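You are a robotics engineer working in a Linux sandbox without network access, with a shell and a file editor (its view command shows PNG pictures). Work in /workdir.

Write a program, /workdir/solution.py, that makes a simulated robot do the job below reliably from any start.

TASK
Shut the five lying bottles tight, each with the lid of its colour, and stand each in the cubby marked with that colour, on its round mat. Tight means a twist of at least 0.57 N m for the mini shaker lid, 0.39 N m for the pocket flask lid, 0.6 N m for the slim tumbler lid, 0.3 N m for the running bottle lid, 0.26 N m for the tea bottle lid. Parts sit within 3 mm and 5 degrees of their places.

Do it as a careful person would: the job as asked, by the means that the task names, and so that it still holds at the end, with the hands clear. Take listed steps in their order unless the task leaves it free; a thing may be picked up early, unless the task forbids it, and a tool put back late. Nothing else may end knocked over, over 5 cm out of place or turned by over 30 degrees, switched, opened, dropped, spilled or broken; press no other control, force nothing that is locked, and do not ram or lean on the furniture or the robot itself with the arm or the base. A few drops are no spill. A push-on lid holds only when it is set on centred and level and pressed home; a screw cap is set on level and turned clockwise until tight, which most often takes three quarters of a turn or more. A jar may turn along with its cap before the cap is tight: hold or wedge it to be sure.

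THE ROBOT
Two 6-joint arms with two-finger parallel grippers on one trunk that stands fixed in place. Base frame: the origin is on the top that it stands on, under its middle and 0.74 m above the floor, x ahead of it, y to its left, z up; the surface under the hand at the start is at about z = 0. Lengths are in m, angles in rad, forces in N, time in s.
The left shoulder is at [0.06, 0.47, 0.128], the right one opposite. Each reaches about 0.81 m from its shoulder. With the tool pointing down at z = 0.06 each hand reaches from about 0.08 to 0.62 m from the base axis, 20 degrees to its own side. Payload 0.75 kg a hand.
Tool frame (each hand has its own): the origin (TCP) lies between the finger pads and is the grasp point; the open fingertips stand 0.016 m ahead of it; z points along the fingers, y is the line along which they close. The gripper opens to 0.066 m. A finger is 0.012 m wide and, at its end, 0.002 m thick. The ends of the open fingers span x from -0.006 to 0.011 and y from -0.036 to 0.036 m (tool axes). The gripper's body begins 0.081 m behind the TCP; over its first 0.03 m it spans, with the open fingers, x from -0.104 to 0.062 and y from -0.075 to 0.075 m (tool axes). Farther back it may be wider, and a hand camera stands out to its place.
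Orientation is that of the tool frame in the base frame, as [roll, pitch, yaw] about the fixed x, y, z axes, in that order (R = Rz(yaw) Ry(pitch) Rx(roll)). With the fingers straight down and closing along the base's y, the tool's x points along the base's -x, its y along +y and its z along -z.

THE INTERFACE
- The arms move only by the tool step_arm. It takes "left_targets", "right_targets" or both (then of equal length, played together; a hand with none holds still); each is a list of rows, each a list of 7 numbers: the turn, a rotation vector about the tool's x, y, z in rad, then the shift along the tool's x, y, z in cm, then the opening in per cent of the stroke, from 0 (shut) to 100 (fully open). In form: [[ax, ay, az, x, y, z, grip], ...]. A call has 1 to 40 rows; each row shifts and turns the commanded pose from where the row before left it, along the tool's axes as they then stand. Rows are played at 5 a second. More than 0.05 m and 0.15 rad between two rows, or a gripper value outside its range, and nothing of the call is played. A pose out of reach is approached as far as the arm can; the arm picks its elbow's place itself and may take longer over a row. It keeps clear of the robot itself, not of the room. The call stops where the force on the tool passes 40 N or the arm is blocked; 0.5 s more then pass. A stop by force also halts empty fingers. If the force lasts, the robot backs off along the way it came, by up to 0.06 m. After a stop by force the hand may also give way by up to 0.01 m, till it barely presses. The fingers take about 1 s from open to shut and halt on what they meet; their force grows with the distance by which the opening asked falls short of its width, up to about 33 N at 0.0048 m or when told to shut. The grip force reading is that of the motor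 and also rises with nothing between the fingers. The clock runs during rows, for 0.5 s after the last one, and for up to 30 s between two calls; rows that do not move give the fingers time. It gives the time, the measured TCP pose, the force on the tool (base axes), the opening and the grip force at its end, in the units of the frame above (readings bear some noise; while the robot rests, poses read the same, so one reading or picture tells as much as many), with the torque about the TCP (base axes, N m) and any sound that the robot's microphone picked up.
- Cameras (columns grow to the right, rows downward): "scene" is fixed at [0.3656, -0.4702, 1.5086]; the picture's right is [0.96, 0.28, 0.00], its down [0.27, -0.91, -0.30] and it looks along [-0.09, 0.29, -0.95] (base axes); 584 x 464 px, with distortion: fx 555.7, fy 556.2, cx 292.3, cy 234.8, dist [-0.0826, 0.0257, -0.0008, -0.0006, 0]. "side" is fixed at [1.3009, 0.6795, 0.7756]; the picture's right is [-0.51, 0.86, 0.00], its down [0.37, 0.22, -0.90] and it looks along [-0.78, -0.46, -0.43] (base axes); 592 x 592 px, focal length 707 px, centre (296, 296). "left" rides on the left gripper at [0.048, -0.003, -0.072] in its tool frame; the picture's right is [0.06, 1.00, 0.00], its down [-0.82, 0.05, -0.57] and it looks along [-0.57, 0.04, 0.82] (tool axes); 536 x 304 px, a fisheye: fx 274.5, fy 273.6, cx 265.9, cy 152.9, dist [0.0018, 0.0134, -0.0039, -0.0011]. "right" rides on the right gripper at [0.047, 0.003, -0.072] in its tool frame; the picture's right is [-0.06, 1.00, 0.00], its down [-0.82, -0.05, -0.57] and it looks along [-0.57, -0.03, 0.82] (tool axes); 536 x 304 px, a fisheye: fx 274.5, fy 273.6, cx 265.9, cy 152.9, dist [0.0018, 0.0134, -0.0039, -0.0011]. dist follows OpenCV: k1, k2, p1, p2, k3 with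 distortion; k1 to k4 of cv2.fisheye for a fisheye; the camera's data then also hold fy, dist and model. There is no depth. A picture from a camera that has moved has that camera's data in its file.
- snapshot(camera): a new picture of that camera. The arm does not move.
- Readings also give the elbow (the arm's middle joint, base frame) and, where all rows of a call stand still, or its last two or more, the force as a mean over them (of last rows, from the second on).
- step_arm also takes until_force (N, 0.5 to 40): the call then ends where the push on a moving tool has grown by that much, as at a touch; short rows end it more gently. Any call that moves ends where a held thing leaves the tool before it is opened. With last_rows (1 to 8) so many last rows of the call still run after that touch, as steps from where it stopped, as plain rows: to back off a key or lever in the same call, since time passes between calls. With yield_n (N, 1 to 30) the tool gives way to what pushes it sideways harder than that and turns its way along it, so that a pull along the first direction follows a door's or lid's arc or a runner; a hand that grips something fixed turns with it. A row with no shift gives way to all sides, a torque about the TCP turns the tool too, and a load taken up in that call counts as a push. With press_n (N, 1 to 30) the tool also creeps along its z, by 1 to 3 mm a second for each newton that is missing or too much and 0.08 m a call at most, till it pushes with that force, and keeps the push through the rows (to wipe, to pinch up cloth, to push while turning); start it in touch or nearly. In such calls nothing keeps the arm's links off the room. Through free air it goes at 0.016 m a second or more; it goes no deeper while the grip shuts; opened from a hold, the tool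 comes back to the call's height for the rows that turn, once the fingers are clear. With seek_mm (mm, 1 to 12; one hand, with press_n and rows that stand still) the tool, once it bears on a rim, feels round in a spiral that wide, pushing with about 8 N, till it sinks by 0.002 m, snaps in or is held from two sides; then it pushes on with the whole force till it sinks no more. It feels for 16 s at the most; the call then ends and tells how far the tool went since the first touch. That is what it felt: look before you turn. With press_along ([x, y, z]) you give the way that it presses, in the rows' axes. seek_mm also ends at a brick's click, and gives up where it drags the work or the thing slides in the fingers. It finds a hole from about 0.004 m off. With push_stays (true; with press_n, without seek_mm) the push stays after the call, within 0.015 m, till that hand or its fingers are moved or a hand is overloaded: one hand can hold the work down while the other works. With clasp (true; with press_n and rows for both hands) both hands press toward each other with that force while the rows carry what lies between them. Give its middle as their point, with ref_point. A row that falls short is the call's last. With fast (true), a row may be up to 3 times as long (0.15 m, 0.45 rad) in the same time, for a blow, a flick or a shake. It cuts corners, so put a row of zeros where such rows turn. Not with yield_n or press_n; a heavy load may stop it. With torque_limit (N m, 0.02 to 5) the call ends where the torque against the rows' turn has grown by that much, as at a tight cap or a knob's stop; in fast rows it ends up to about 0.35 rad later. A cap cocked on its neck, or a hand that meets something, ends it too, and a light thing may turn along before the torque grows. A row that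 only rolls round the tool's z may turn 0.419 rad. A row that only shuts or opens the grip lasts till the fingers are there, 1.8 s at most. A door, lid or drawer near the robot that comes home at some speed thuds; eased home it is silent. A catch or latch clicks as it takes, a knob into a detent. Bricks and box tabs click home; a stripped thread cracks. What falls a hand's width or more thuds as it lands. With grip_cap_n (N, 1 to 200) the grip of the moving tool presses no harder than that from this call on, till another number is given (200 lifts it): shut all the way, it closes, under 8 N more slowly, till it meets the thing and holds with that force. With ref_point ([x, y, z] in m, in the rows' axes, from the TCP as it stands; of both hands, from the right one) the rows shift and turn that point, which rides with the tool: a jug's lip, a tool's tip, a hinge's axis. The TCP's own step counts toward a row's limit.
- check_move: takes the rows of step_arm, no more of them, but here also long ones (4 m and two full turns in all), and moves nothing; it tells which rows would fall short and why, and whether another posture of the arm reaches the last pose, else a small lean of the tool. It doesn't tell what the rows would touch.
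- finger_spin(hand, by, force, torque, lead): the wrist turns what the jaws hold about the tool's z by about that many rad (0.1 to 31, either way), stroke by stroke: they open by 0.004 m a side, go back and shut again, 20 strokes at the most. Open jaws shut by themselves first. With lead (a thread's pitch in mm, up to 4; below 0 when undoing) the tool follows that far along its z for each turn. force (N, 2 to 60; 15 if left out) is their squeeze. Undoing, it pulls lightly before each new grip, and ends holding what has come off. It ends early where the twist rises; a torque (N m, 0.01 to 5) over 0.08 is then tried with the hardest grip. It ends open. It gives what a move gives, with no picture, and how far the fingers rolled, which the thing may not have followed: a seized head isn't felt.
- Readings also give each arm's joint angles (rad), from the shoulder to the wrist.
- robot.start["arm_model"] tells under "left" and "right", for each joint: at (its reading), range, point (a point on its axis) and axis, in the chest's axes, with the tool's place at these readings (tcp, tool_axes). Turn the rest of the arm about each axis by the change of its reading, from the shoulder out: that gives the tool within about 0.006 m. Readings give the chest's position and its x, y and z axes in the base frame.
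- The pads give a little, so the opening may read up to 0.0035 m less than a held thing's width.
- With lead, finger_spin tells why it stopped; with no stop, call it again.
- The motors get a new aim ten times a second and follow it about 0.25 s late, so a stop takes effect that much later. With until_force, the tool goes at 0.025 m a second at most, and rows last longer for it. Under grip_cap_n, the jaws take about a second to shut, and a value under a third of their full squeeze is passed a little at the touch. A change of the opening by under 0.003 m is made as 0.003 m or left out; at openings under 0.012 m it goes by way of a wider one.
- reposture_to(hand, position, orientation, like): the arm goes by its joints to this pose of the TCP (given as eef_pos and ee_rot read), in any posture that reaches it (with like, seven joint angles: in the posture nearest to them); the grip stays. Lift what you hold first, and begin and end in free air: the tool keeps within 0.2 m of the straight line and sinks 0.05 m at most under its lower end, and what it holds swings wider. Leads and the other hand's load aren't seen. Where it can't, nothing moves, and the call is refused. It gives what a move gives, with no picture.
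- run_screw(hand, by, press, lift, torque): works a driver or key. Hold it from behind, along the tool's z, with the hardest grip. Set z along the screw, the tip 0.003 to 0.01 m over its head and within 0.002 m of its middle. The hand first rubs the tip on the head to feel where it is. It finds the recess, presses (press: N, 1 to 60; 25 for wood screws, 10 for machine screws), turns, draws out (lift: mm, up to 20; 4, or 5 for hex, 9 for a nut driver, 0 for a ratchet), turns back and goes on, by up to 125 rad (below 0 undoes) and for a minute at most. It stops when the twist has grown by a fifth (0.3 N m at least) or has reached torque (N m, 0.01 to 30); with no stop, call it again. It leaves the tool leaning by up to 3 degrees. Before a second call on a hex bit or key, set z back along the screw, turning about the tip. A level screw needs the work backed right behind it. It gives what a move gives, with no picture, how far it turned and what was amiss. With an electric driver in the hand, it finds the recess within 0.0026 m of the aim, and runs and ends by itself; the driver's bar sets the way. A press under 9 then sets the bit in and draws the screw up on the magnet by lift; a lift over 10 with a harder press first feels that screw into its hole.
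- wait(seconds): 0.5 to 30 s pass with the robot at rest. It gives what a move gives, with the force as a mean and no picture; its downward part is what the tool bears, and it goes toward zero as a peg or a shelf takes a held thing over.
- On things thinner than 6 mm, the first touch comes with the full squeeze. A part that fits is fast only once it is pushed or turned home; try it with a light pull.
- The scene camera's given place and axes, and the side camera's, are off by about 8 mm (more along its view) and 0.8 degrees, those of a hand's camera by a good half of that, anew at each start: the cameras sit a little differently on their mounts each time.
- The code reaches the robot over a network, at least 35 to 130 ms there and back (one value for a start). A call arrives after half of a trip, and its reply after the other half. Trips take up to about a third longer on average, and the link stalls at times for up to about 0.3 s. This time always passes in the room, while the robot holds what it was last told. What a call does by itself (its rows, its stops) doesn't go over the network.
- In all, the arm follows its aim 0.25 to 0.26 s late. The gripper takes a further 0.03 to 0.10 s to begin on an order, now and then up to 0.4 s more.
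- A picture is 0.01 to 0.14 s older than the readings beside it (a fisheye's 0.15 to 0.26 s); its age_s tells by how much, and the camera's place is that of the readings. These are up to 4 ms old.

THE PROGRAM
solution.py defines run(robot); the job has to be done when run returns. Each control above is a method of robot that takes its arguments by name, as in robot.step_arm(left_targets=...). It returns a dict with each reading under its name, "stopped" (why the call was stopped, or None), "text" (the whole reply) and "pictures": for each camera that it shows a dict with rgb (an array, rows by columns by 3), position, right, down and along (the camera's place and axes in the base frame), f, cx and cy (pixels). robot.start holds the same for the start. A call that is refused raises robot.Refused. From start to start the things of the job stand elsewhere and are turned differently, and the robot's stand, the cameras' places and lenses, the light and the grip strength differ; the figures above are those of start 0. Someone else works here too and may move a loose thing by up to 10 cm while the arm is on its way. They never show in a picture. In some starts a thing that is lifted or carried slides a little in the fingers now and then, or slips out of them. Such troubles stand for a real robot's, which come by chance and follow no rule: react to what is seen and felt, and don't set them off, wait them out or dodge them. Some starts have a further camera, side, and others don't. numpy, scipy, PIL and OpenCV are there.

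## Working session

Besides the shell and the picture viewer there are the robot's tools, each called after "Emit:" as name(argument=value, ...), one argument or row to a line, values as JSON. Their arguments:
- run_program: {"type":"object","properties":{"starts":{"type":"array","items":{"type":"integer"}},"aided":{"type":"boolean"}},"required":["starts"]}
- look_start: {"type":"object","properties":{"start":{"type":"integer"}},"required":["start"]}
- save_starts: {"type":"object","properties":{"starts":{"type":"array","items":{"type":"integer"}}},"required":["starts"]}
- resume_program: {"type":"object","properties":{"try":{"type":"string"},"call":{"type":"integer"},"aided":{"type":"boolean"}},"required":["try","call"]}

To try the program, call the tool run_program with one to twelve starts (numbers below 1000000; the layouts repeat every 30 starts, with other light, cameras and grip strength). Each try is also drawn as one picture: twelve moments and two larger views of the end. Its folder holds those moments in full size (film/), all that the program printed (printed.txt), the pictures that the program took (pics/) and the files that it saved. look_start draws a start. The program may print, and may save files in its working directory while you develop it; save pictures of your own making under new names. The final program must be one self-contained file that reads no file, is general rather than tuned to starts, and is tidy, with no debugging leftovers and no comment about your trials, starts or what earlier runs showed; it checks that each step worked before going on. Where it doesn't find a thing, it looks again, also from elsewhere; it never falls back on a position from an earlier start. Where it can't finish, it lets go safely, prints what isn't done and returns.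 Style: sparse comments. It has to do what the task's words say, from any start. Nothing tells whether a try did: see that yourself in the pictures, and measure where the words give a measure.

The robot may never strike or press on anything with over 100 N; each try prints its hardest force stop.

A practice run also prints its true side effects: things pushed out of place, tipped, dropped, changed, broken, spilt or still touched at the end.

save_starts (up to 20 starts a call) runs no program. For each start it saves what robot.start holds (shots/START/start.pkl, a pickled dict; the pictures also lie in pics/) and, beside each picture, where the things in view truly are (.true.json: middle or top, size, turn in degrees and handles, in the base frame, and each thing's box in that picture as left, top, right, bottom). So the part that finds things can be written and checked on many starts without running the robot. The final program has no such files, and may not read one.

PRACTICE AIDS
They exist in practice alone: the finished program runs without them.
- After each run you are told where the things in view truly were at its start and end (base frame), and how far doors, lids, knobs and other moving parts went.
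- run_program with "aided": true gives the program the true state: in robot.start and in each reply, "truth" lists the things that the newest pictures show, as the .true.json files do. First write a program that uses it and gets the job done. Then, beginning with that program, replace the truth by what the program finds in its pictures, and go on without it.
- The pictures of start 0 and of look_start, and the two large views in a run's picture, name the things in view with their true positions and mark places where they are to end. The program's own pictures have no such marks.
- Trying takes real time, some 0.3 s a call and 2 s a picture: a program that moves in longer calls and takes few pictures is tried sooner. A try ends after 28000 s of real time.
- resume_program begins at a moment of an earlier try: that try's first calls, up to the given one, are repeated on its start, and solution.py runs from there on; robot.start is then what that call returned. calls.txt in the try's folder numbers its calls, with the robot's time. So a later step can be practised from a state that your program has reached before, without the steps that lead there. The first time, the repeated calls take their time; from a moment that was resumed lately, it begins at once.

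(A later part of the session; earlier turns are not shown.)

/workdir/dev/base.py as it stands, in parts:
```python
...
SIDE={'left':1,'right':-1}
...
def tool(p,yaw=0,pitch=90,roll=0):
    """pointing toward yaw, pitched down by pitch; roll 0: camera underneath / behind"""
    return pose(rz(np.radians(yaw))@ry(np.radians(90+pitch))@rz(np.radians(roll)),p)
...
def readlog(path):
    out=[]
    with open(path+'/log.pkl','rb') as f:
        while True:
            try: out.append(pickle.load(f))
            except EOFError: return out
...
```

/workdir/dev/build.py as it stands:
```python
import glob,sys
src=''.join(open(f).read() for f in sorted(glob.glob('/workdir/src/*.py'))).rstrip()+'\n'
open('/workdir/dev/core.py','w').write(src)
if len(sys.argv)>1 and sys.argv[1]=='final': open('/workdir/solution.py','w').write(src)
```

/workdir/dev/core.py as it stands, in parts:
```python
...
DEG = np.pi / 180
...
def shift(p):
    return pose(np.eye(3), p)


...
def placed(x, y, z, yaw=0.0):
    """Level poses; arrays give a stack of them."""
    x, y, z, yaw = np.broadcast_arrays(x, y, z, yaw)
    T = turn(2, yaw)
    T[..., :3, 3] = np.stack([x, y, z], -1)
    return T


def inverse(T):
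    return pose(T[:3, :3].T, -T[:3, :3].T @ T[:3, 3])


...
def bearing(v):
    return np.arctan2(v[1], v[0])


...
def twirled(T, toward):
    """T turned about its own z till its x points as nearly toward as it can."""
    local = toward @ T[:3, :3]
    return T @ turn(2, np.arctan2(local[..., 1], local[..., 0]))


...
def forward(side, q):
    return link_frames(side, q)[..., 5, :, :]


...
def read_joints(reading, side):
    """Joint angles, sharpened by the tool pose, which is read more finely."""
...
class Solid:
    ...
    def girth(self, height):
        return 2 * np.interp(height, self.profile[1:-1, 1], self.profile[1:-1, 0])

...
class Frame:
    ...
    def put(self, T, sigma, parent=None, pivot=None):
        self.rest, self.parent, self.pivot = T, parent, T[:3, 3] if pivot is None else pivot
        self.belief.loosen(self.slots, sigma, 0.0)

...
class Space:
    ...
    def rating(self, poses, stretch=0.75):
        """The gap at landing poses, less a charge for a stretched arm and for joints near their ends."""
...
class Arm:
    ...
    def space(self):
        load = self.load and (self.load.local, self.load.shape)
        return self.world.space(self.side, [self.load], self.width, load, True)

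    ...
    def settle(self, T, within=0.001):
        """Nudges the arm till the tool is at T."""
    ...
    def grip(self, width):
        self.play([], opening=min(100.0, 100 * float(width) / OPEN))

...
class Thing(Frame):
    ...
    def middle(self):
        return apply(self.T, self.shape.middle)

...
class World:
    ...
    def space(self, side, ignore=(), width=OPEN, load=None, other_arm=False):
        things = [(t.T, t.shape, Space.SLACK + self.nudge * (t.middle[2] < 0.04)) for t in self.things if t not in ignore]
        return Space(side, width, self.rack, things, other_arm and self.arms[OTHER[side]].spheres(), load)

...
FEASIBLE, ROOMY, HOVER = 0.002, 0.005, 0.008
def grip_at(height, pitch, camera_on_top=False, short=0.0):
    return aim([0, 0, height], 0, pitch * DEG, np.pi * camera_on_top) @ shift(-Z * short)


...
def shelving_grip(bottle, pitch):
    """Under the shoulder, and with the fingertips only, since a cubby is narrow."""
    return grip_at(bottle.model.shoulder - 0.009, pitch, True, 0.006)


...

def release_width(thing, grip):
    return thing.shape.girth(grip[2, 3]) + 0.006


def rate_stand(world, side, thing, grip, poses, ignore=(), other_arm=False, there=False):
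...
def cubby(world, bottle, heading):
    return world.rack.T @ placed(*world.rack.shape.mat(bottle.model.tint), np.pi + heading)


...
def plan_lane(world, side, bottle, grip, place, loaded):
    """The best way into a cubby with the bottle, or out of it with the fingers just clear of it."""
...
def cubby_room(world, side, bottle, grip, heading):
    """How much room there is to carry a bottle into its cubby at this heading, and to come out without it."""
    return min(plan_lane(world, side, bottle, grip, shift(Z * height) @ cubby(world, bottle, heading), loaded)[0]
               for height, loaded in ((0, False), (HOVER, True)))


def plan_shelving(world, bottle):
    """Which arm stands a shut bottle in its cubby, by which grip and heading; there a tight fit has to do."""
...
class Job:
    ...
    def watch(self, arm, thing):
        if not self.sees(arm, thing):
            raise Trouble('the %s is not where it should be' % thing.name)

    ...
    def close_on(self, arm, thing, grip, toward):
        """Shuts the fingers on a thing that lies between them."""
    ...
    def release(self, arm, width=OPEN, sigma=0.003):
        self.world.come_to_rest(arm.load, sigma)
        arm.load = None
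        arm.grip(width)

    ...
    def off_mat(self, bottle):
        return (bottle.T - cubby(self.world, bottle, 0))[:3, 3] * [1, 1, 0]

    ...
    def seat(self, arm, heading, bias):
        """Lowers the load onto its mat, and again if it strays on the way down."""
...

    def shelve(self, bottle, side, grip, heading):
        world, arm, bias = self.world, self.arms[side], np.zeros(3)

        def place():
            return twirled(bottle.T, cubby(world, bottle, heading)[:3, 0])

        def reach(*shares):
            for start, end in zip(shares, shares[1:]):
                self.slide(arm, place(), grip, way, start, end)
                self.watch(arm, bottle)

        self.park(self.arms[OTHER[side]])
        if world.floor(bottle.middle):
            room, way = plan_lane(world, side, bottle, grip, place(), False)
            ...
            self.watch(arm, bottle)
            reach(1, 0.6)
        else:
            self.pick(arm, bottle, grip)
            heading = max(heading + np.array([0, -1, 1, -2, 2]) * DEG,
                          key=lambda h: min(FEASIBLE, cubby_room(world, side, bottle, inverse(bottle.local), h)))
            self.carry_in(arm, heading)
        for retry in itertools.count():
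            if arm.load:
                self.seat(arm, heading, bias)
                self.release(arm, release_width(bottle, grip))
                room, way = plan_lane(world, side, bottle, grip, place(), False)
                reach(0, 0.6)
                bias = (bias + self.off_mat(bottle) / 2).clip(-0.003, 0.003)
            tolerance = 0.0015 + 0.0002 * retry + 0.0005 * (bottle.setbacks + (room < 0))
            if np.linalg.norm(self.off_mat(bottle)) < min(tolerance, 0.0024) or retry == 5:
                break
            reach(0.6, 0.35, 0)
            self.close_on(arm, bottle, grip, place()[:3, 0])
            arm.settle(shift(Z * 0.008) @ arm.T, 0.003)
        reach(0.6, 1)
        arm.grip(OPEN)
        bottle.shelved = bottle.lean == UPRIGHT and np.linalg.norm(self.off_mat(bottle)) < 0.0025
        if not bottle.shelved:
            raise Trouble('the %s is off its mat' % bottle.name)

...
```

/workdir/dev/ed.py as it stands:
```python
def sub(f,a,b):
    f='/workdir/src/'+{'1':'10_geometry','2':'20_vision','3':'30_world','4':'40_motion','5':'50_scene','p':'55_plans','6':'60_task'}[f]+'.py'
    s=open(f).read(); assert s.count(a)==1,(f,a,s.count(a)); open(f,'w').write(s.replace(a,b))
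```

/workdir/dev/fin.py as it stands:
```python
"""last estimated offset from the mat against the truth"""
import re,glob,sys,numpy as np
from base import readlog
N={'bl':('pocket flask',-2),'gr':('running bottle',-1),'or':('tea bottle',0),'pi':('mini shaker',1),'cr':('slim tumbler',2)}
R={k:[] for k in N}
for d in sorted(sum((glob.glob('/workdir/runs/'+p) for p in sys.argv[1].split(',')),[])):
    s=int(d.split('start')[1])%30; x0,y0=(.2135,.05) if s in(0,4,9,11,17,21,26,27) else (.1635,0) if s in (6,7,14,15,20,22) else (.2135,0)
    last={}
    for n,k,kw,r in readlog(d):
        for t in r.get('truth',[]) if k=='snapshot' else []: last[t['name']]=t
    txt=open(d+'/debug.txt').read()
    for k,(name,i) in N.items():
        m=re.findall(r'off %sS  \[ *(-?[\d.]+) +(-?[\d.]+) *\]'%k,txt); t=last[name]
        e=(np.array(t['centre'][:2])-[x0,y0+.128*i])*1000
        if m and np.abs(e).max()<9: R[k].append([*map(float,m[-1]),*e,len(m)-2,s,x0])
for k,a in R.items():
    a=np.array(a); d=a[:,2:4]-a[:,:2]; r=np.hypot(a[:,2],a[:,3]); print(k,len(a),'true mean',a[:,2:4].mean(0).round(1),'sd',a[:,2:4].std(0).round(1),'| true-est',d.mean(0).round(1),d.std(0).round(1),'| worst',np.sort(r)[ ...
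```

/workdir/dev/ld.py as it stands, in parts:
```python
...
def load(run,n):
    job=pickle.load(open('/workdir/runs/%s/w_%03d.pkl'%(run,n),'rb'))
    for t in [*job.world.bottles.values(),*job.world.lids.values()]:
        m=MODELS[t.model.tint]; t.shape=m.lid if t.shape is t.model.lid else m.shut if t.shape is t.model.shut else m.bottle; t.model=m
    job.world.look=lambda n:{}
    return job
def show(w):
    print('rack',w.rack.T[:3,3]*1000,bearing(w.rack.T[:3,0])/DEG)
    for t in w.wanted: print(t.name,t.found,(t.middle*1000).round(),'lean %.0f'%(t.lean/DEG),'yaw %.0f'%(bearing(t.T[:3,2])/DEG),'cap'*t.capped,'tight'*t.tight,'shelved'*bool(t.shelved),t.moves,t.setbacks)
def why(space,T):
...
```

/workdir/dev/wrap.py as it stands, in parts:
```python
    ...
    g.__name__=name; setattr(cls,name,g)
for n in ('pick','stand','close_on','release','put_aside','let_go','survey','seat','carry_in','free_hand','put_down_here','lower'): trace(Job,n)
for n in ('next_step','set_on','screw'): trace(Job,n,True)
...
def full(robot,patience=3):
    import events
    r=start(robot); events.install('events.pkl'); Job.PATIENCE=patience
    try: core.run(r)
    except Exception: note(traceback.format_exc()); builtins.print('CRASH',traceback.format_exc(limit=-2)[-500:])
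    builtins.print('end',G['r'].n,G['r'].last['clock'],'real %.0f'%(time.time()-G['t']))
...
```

View /workdir/pics/m.png

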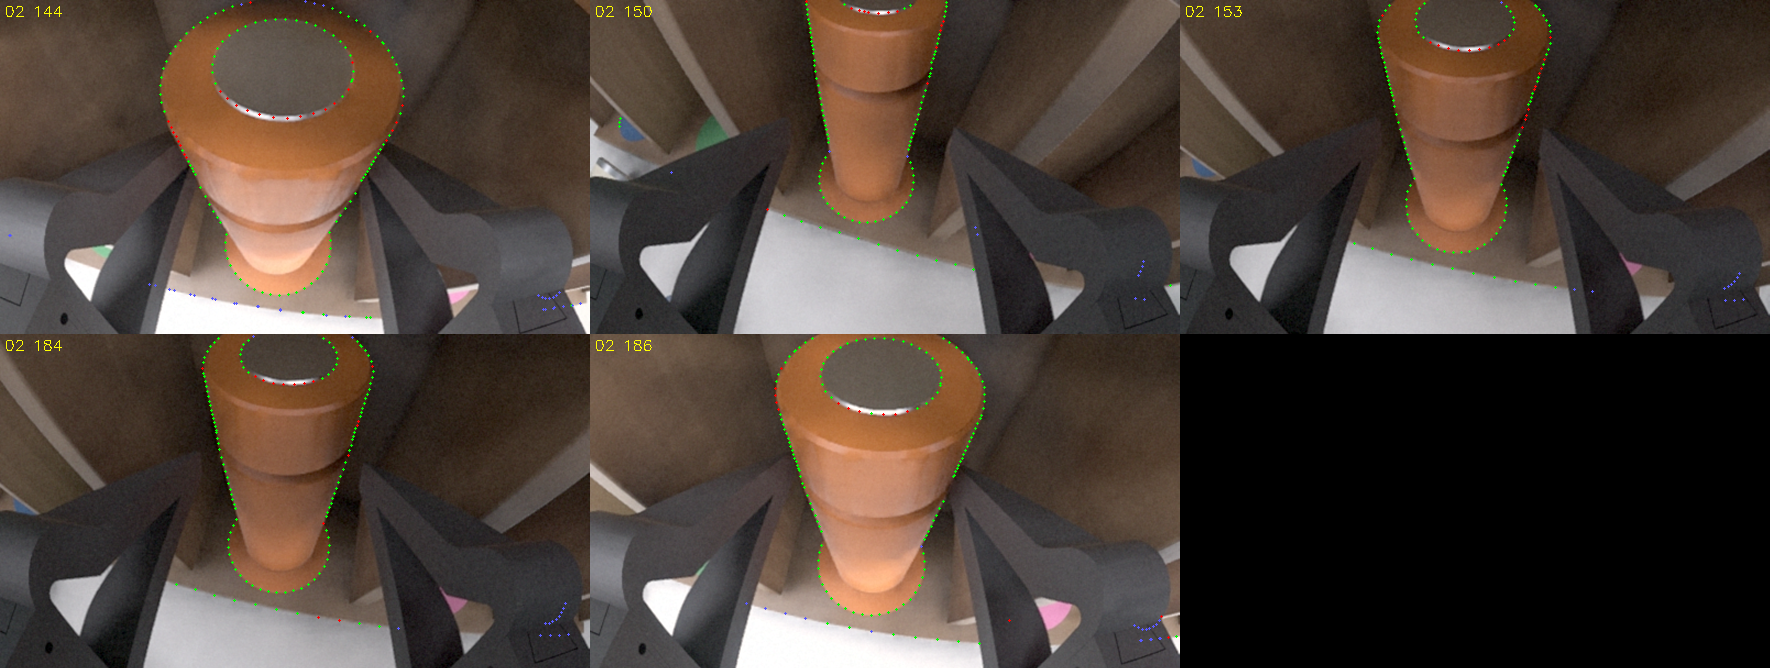

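```bash
cd /workdir/dev; cat > w1.py <<'E'
from ld import *
from base import readlog
run='033_start60002'
L={n:r for n,k,kw,r in readlog('/workdir/runs/'+run)}
job=load(run,173); w=job.world; b=w.bottles['orange']; show(w)
arm=w.arms['left']
for n in (147,148,152,154,183,185,187):
    q=read_joints(L[n],'left')+arm.linkage.error; T=forward('left',q)@arm.tool.local
    sp=w.space('left',[b],0.0576 if n!=147 else .0506)
    M=inverse(w.rack.T)@T
    print(n,(M[:3,3]*1000).round(1),'heading %.1f pitch %.1f'%((bearing(-M[:3,2]))/DEG,np.arcsin(-M[2,2])/DEG),'roll %.1f'%(np.arcsin(M[2,1])/DEG),why(sp,T))
for side in SIDE:
  for pitch in (14,20,24,28,34):
    g=shelving_grip(b,pitch); sp=w.space(side,[b],release_width(b,g))
    print(side,pitch,' | '.join('%d: %s'%(h,' '.join(why(sp,cubby(w,b,h*DEG*SIDE[side])@g).split()[1:8:6])) for h in (0,3,5,7,9,11)))
print(plan_shelving(w,b))
E
OMP_NUM_THREADS=1 python3 w1.py 2>&1 | grep -v -E "^ +\[" | cut -c1-200
```

```text
rack [218.0572  -2.3793  -0.    ] 0.3911712216623084
mini shaker True [ 344. -411.   28.] lean 90 yaw -13    0 0
pocket flask True [433. 309.  24.] lean 90 yaw -6    0 0
slim tumbler True [ 359. -228.   27.] lean 90 yaw -5    0 0
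running bottle True [380. 399.  26.] lean 90 yaw 5    0 0
tea bottle True [216.  -2.  93.] lean 0 yaw 0 cap tight  0 1
mini shaker lid True [473.  28.  12.] lean 0 yaw 0    0 0
pocket flask lid True [380. -96.  16.] lean 0 yaw 0    0 0
slim tumbler lid True [384. 103.  13.] lean 0 yaw 0    0 0
running bottle lid True [456. -43.  17.] lean 0 yaw 0    0 0
147 [  4.6   1.3 132.4] heading 4.8 pitch 27.9 roll 0.1 up 0.7 fore 2.3 hand 4.1 fing 3.7 q3 0.83 q5 1.97
148 [  5.2  -0.4 132.4] heading 5.5 pitch 27.9 roll -0.1 up 0.9 fore 2.5 hand 4.5 fing 1.5 q3 0.83 q5 1.96
152 [ 31.3   6.9 142.7] heading 9.3 pitch 30.2 roll 0.2 up 7.8 fore 14.0 hand 25.6 fing -0.4 q3 0.82 q5 1.95
154 [ 28.3   5.9 139.7] heading 9.3 pitch 31.1 roll -1.7 up 9.2 fore 14.8 hand 20.8 fing -1.7 q3 0.84 q5 1.93
183 [ 31.5   5.3 142.9] heading 9.0 pitch 28.2 roll -0.2 up 2.0 fore 9.0 hand 28.5 fing 1.8 q3 0.79 q5 1.97
185 [ 14.5   0.7 135.4] heading 7.2 pitch 28.6 roll -0.7 up 2.8 fore 5.6 hand 11.3 fing 0.2 q3 0.83 q5 1.95
187 [ 13.9  -0.4 135.4] heading 8.0 pitch 28.5 roll -1.1 up 4.5 fore 7.0 hand 10.8 fing 0.9 q3 0.84 q5 1.93
left 14 0: -30.9 4.1 | 3: -36.0 2.3 | 5: -25.9 1.0 | 7: -16.9 -0.6 | 9: -8.5 -1.9 | 11: -0.7 -3.0
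left 20 0: -39.9 4.1 | 3: -23.4 2.2 | 5: -13.9 1.0 | 7: -5.4 -0.5 | 9: 2.1 -2.1 | 11: 7.5 -3.7
left 24 0: -30.2 4.1 | 3: -14.8 2.3 | 5: -5.9 0.8 | 7: 1.0 -0.4 | 9: 6.7 -2.1 | 11: 12.1 -3.6
left 28 0: -20.5 4.1 | 3: -6.2 2.2 | 5: 0.2 0.9 | 7: 6.0 -0.6 | 9: 11.6 -2.0 | 11: 16.9 -3.2
left 34 0: -6.6 4.1 | 3: 2.7 2.2 | 5: 8.5 0.9 | 7: 13.9 -0.2 | 9: 19.2 -1.3 | 11: 24.2 -2.4
right 14 0: -30.1 4.1 | 3: -33.2 2.3 | 5: -23.6 1.0 | 7: -14.9 -0.6 | 9: -7.1 -1.9 | 11: -1.6 -3.0
right 20 0: -36.1 4.1 | 3: -20.6 2.2 | 5: -11.6 1.0 | 7: -5.5 -0.5 | 9: 0.3 -2.1 | 11: 5.8 -3.7
right 24 0: -26.6 4.1 | 3: -12.3 2.3 | 5: -6.0 0.8 | 7: -0.1 -0.4 | 9: 5.6 -2.1 | 11: 10.9 -3.6
right 28 0: -16.9 4.1 | 3: -6.2 2.2 | 5: -0.2 0.9 | 7: 5.5 -0.6 | 9: 10.9 -2.0 | 11: 16.1 -3.2
right 34 0: -5.2 4.1 | 3: 3.5 2.2 | 5: 8.9 0.9 | 7: 14.1 -0.2 | 9: 19.1 -1.3 | 11: 24.0 -2.4
(np.float64(0.004595551126624658), (<core.Thing object at 0x7f1d0dc6ed70>, 'left', array([[ 0.4695,  0.    ,  0.8829, -0.0053],
```

```bash
cd /workdir/dev; cat > w2.py <<'E'
from ld import *
run='033_start60002'
job=load(run,173); w=job.world; b=w.bottles['orange']
for t in w.wanted:
    if t is not b: t.found=False
for rx,ry in ((.2135,0),(.1635,0),(.2135,.05)):
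  w.rack.put(shift([rx,ry,0]),np.zeros(6))
  for tint in ('orange',)+(('green',) if ry else ()):
   b=w.bottles[tint]; b.shape=b.model.shut
   for drop in (.009,.02,.03,.04,.05):
    out=[]
    for pitch in range(20,54,4):
        g=grip_at(b.model.shoulder-drop,pitch,True,.006); side='left' if tint=='orange' and not ry else 'right' if tint=='green' else 'left'
        sp=w.space(side,[b],release_width(b,g),(inverse(g),b.shape)); H=np.arange(-12,13)*DEG
        s=sp.rating(placed(0,0,np.array([[0],[HOVER]]))@cubby(w,b,H)@g).min(0); k=s.argmax()
        out.append('%d:%.1f@%d(%.1f)'%(pitch,s[k]*1000,round(H[k]/DEG),1000*cubby_room(w,side,b,g,H[k]) if s[k]>-.003 else np.nan))
    print(rx,ry,tint,drop,*out)
E
OMP_NUM_THREADS=1 python3 w2.py 2>&1 | sed 's/(nan)//g' | cut -c1-200
```

```text
0.2135 0 orange 0.009 20:-2.0@8(-2.0) 24:-0.4@7(-0.9) 28:0.9@5(-0.2) 32:-2.9@2(-2.9) 36:-9.1@1 40:-15.6@0 44:-17.2@7 48:-18.9@3 52:-19.9@3
0.2135 0 orange 0.02 20:-2.7@10(-3.1) 24:-1.3@8(-1.8) 28:0.1@6(-0.5) 32:-0.6@3(-1.7) 36:-7.4@0 40:-12.1@1 44:-14.2@-2 48:-15.9@10 52:-17.1@6
0.2135 0 orange 0.03 20:-4.5@12 24:-2.4@9(-2.8) 28:-0.6@7(-1.3) 32:0.8@5(-0.7) 36:1.3@2(-1.0) 40:-2.1@0(-2.1) 44:-4.2@-4 48:-5.9@-5 52:-7.1@-4
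0.2135 0 orange 0.04 20:-6.9@12 24:-3.6@11 28:-1.6@8(-2.5) 32:0.5@5(-0.7) 36:2.2@3(0.5) 40:3.5@1(0.9) 44:4.1@0(2.5) 48:1.4@0(1.3) 52:-1.2@0(-1.2)
0.2135 0 orange 0.05 20:-9.9@12 24:-5.7@12 28:-2.6@10(-4.8) 32:-0.4@7(-2.5) 36:1.6@4(-0.2) 40:2.8@2(1.3) 44:4.1@0(2.5) 48:1.4@0(1.3) 52:-1.2@0(-1.2)
0.1635 0 orange 0.009 20:2.8@2(2.8) 24:4.1@0(3.7) 28:3.2@0(3.2) 32:-2.9@0(-2.9) 36:-9.1@0 40:-15.6@0 44:-17.2@-12 48:-18.9@-11 52:-19.9@7
0.1635 0 orange 0.02 20:2.2@3(2.2) 24:3.5@1(3.3) 28:4.1@0(3.6) 32:-0.6@0(-0.6) 36:-7.4@0 40:-12.1@-12 44:-14.2@11 48:-15.9@-1 52:-17.1@-8
0.1635 0 orange 0.03 20:1.8@3(1.6) 24:2.9@2(2.4) 28:4.1@0(3.6) 32:4.1@0(3.6) 36:1.3@0(1.3) 40:-2.1@-5(-2.1) 44:-4.2@-5 48:-5.9@-5 52:-7.1@-4
0.1635 0 orange 0.04 20:1.3@4(1.3) 24:2.3@3(1.6) 28:3.5@1(2.9) 32:4.1@0(3.6) 36:4.1@0(3.2) 40:4.1@0(2.5) 44:4.1@0(4.1) 48:1.4@0(1.3) 52:-1.2@0(-1.2)
0.1635 0 orange 0.05 20:0.5@5(0.4) 24:1.6@4(0.9) 28:2.8@2(2.3) 32:4.1@0(3.6) 36:4.1@0(3.2) 40:4.1@0(2.5) 44:4.1@0(4.1) 48:1.4@0(1.3) 52:-1.2@0(-1.2)
0.2135 0.05 orange 0.009 20:0.2@6(-0.7) 24:1.6@4(0.9) 28:3.2@1(3.0) 32:-2.9@0(-2.9) 36:-9.1@0 40:-15.6@0 44:-17.2@-5 48:-18.9@-6 52:-19.9@-7
0.2135 0.05 orange 0.02 20:-0.9@7(-1.1) 24:0.8@5(0.3) 28:2.8@2(2.4) 32:-0.6@0(-0.6) 36:-7.4@0 40:-12.1@-5 44:-14.2@11 48:-15.9@8 52:-17.1@-10
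0.2135 0.05 orange 0.03 20:-1.9@8(-1.9) 24:0.2@6(-0.3) 28:2.2@3(1.6) 32:4.1@0(2.4) 36:1.3@0(1.3) 40:-2.1@-1(-2.1) 44:-4.2@-7 48:-5.9@3 52:-7.1@-4
0.2135 0.05 orange 0.04 20:-2.7@10(-3.2) 24:-0.4@7(-1.0) 28:1.3@4(0.2) 32:3.4@1(2.3) 36:4.1@0(2.7) 40:4.1@0(2.5) 44:4.1@0(2.5) 48:1.4@0(1.3) 52:-1.2@0(-1.2)
0.2135 0.05 orange 0.05 20:-3.7@11 24:-1.6@8(-2.0) 28:0.3@5(-0.6) 32:2.5@2(1.0) 36:4.1@0(2.7) 40:4.1@0(2.5) 44:4.1@0(2.5) 48:1.4@0(1.3) 52:-1.2@0(-1.2)
0.2135 0.05 green 0.009 20:3.6@0(2.5) 24:3.6@0(1.4) 28:3.3@0(-0.1) 32:-2.9@0(-2.9) 36:-9.1@0 40:-15.6@0 44:-17.1@-3 48:-16.6@0 52:-17.8@-4
0.2135 0.05 green 0.02 20:3.6@0(2.5) 24:3.6@0(1.4) 28:3.6@0(-0.1) 32:0.9@0(-1.6) 36:-5.6@0 40:-9.8@-3 44:-11.9@-3 48:-13.6@7 52:-14.8@1
0.2135 0.05 green 0.03 20:3.6@0(2.5) 24:3.6@0(1.4) 28:3.6@0(-0.1) 32:3.6@0(-1.6) 36:3.5@0(-3.4) 40:0.2@-4(-2.3) 44:-1.9@0(-6.4) 48:-3.6@1 52:-4.8@-1
0.2135 0.05 green 0.04 20:3.6@0(2.5) 24:3.6@0(1.4) 28:3.6@0(-0.1) 32:3.6@0(-1.6) 36:3.6@0(-3.4) 40:3.0@-1(-4.4) 44:2.1@-1(-5.9) 48:0.5@0(-7.5) 52:-1.5@0(-8.2)
0.2135 0.05 green 0.05 20:3.6@0(2.5) 24:3.6@0(1.4) 28:3.6@0(-0.1) 32:3.6@0(-1.6) 36:3.6@0(-3.4) 40:3.0@-1(-4.4) 44:2.1@-1(-5.9) 48:0.5@0(-7.5) 52:-1.5@0(-8.2)
```

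```bash
cd /workdir/dev; export OMP_NUM_THREADS=1; cat > w2.py <<'E'
from ld import *
run='033_start60002'
job=load(run,173); w=job.world; b=w.bottles['orange']
for t in w.wanted:
    if t is not b: t.found=False
for rx,ry in ((.2135,0),):
  w.rack.put(shift([rx,ry,0]),np.zeros(6))
  for short in (.006,.008,.009,.010):
   for drop in (.005,.009,.015,.02):
    out=[]
    for pitch in range(26,38,2):
        g=grip_at(b.model.shoulder-drop,pitch,True,short); side='left'
        sp=w.space(side,[b],release_width(b,g),(inverse(g),b.shape)); H=np.arange(-12,13)*DEG
        s=sp.rating(placed(0,0,np.array([[0],[HOVER]]))@cubby(w,b,H)@g).min(0); k=s.argmax()
        out.append('%d:%.1f@%d(%.1f)'%(pitch,s[k]*1000,round(H[k]/DEG),1000*cubby_room(w,side,b,g,H[k]) if s[k]>-.003 else np.nan))
    print(short,drop,*out)
E
python3 w2.py 2>&1 | sed 's/(nan)//g' | cut -c1-200 & python3 fin.py '028*,029*,031*,033*11'; wait
```

```text
0.006 0.005 26:0.3@6(-0.3) 28:0.9@5(0.3) 30:0.1@4(0.1) 32:-2.9@2(-2.9) 34:-6.0@1 36:-9.1@1
0.006 0.009 26:0.3@6(-0.3) 28:0.9@5(-0.2) 30:0.1@4(0.1) 32:-2.9@2(-2.9) 34:-6.0@1 36:-9.1@1
0.006 0.015 26:0.3@6(-0.6) 28:0.4@5(0.1) 30:0.6@5(0.1) 32:-2.6@2(-2.6) 34:-5.9@0 36:-9.1@0
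0.006 0.02 26:-0.6@7(-1.2) 28:0.1@6(-0.5) 30:0.8@5(0.1) 32:-0.6@3(-1.7) 34:-4.0@1 36:-7.4@0
0.008 0.005 26:0.2@6(-0.4) 28:0.9@5(0.5) 30:1.2@4(0.1) 32:-1.2@3(-1.2) 34:-4.3@2 36:-7.5@1
0.008 0.009 26:0.2@6(-0.4) 28:0.8@5(0.3) 30:1.0@5(0.3) 32:-1.2@3(-1.4) 34:-4.3@1 36:-7.5@1
0.008 0.015 26:-0.0@6(-0.3) 28:0.3@6(-0.2) 30:1.0@5(0.3) 32:-1.1@3(-1.1) 34:-4.3@1 36:-7.5@0
0.008 0.02 26:-0.5@7(-1.0) 28:0.3@6(-0.2) 30:1.0@5(-0.0) 32:0.3@4(0.3) 34:-3.2@2 36:-6.7@0
0.009 0.005 26:0.1@6(-0.5) 28:0.8@5(0.4) 30:1.0@5(0.5) 32:-0.4@3(-0.4) 34:-3.5@2 36:-6.7@1
0.009 0.009 26:0.1@6(-0.5) 28:0.5@5(0.4) 30:1.0@5(0.5) 32:-0.4@3(-0.6) 34:-3.5@1 36:-6.7@1
0.009 0.015 26:-0.3@6(-0.4) 28:0.2@6(-0.3) 30:1.0@5(0.4) 32:-0.4@4(-0.4) 34:-3.5@1 36:-6.7@1
0.009 0.02 26:-0.6@7(-1.1) 28:0.2@6(-0.3) 30:1.0@5(0.3) 32:0.8@4(0.3) 34:-2.7@2(-2.7) 36:-6.2@0
0.01 0.005 26:0.2@6(-0.5) 28:0.7@5(0.1) 30:0.9@5(0.4) 32:0.4@4(0.4) 34:-2.7@2(-2.7) 36:-5.9@1
0.01 0.009 26:0.2@6(-0.8) 28:0.1@6(-0.4) 30:0.9@5(0.4) 32:0.4@4(0.3) 34:-2.7@2(-2.7) 36:-5.9@1
0.01 0.015 26:-0.6@6(-0.6) 28:0.1@6(-0.4) 30:0.9@5(0.1) 32:0.4@4(0.4) 34:-2.7@2(-2.7) 36:-5.9@1
0.01 0.02 26:-0.6@7(-1.2) 28:0.1@6(-0.4) 30:0.9@5(0.4) 32:1.1@4(0.3) 34:-2.1@2(-2.4) 36:-5.6@0
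bl 36 true mean [-0.5 -0.2] sd [0.8 0.8] | true-est [-0.7 -0.1] [0.6 0.5] | worst [1.8 1.8 2.1 2.7] re-entries 1.4
gr 36 true mean [-0.1  0.1] sd [0.9 0.7] | true-est [-0.2 -0.1] [0.7 0.4] | worst [1.8 1.8 1.8 2.1] re-entries 2.2
or 36 true mean [-0.3 -0.2] sd [1.1 0.6] | true-est [-0.1 -0. ] [0.5 0.4] | worst [1.8 1.8 2.5 2.5] re-entries 1.4
pi 36 true mean [0.5 0.1] sd [0.8 0.8] | true-est [ 0.2 -0.1] [0.6 0.3] | worst [1.8 1.8 2.1 2.7] re-entries 1.2
cr 37 true mean [ 0.7 -0.1] sd [0.9 0.6] | true-est [ 0.  -0.1] [0.5 0.3] | worst [1.8 1.8 2.5 2.5] re-entries 2.0
```

```bash
cd /workdir/dev; cat > e1.py <<'E'
from ed import sub
sub('6','''    def shelve(self, bottle, side, grip, heading):
        world, arm, bias = self.world, self.arms[side], np.zeros(3)

        def place():
            return twirled(bottle.T, cubby(world, bottle, heading)[:3, 0])
''','''    def take_up(self, arm, bottle, grip, heading):
        self.close_on(arm, bottle, grip, cubby(self.world, bottle, heading)[:3, 0])
        arm.settle(shift(Z * 0.008) @ arm.T, 0.003)

    def put_on_mat(self, arm, grip, heading):
        """Lets go of the load on its mat, and takes it up again while it turns out to stand off the middle."""
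        bottle, bias = arm.load, np.zeros(3)
        for retry in range(6):
            if retry:
                self.take_up(arm, bottle, grip, heading)
            self.seat(arm, heading, bias)
            self.release(arm, release_width(bottle, grip))
            self.watch(arm, bottle)
            miss = self.off_mat(bottle)
            if np.linalg.norm(miss) < 0.0012 + 0.00015 * retry:
                return
            bias = (bias + miss / 2).clip(-0.003, 0.003)

    def shelve(self, bottle, side, grip, heading):
        world, arm = self.world, self.arms[side]

        def place():
            return twirled(bottle.T, cubby(world, bottle, heading)[:3, 0])
''')
sub('6','''            if arm.load:
                self.seat(arm, heading, bias)
                self.release(arm, release_width(bottle, grip))
                room, way = plan_lane(world, side, bottle, grip, place(), False)
                reach(0, 0.6)
                bias = (bias + self.off_mat(bottle) / 2).clip(-0.003, 0.003)
            tolerance = 0.0015 + 0.0002 * retry + 0.0005 * (bottle.setbacks + (room < 0))
            if np.linalg.norm(self.off_mat(bottle)) < min(tolerance, 0.0024) or retry == 5:
                break
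            reach(0.6, 0.35, 0)
            self.close_on(arm, bottle, grip, place()[:3, 0])
            arm.settle(shift(Z * 0.008) @ arm.T, 0.003)
''','''            if arm.load:
                self.put_on_mat(arm, grip, heading)
                room, way = plan_lane(world, side, bottle, grip, place(), False)
                reach(0, 0.6)
            tolerance = 0.0016 + 0.0003 * (retry + bottle.setbacks + (room < 0))
            if np.linalg.norm(self.off_mat(bottle)) < min(tolerance, 0.0024) or retry == 3:
                break
            reach(0.6, 0.35, 0)
            self.take_up(arm, bottle, grip, heading)
''')
sub('p','''def release_width(thing, grip):
    return thing.shape.girth(grip[2, 3]) + 0.006
''','''def release_width(thing, grip):
    """Just clear of a bottle, and less so once the fingers may have met a cubby's wall."""
    return thing.shape.girth(grip[2, 3]) + 0.006 - 0.001 * min(thing.setbacks, 2)
''')
E
python3 e1.py; python3 build.py; sed -i "s/'seat','carry_in'/'seat','put_on_mat','carry_in'/" wrap.py; OMP_NUM_THREADS=1 timeout 500 python3 sim.py 2 2>&1 | tail -3; cat > ../solution.py <<'E'
import sys; sys.path.insert(0,'/workdir/dev')
from wrap import *
def run(robot): full(robot,4)
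E
```

```text
2 [0.2135, 0] OK calls 374 t 757 cpu 40 shut C>, shelve C<, shut O>, shelve O>, shut B<, shelve B>, move Pl<, shut P>, shelve P<, move Gl>, shut G<, shelve G>
```

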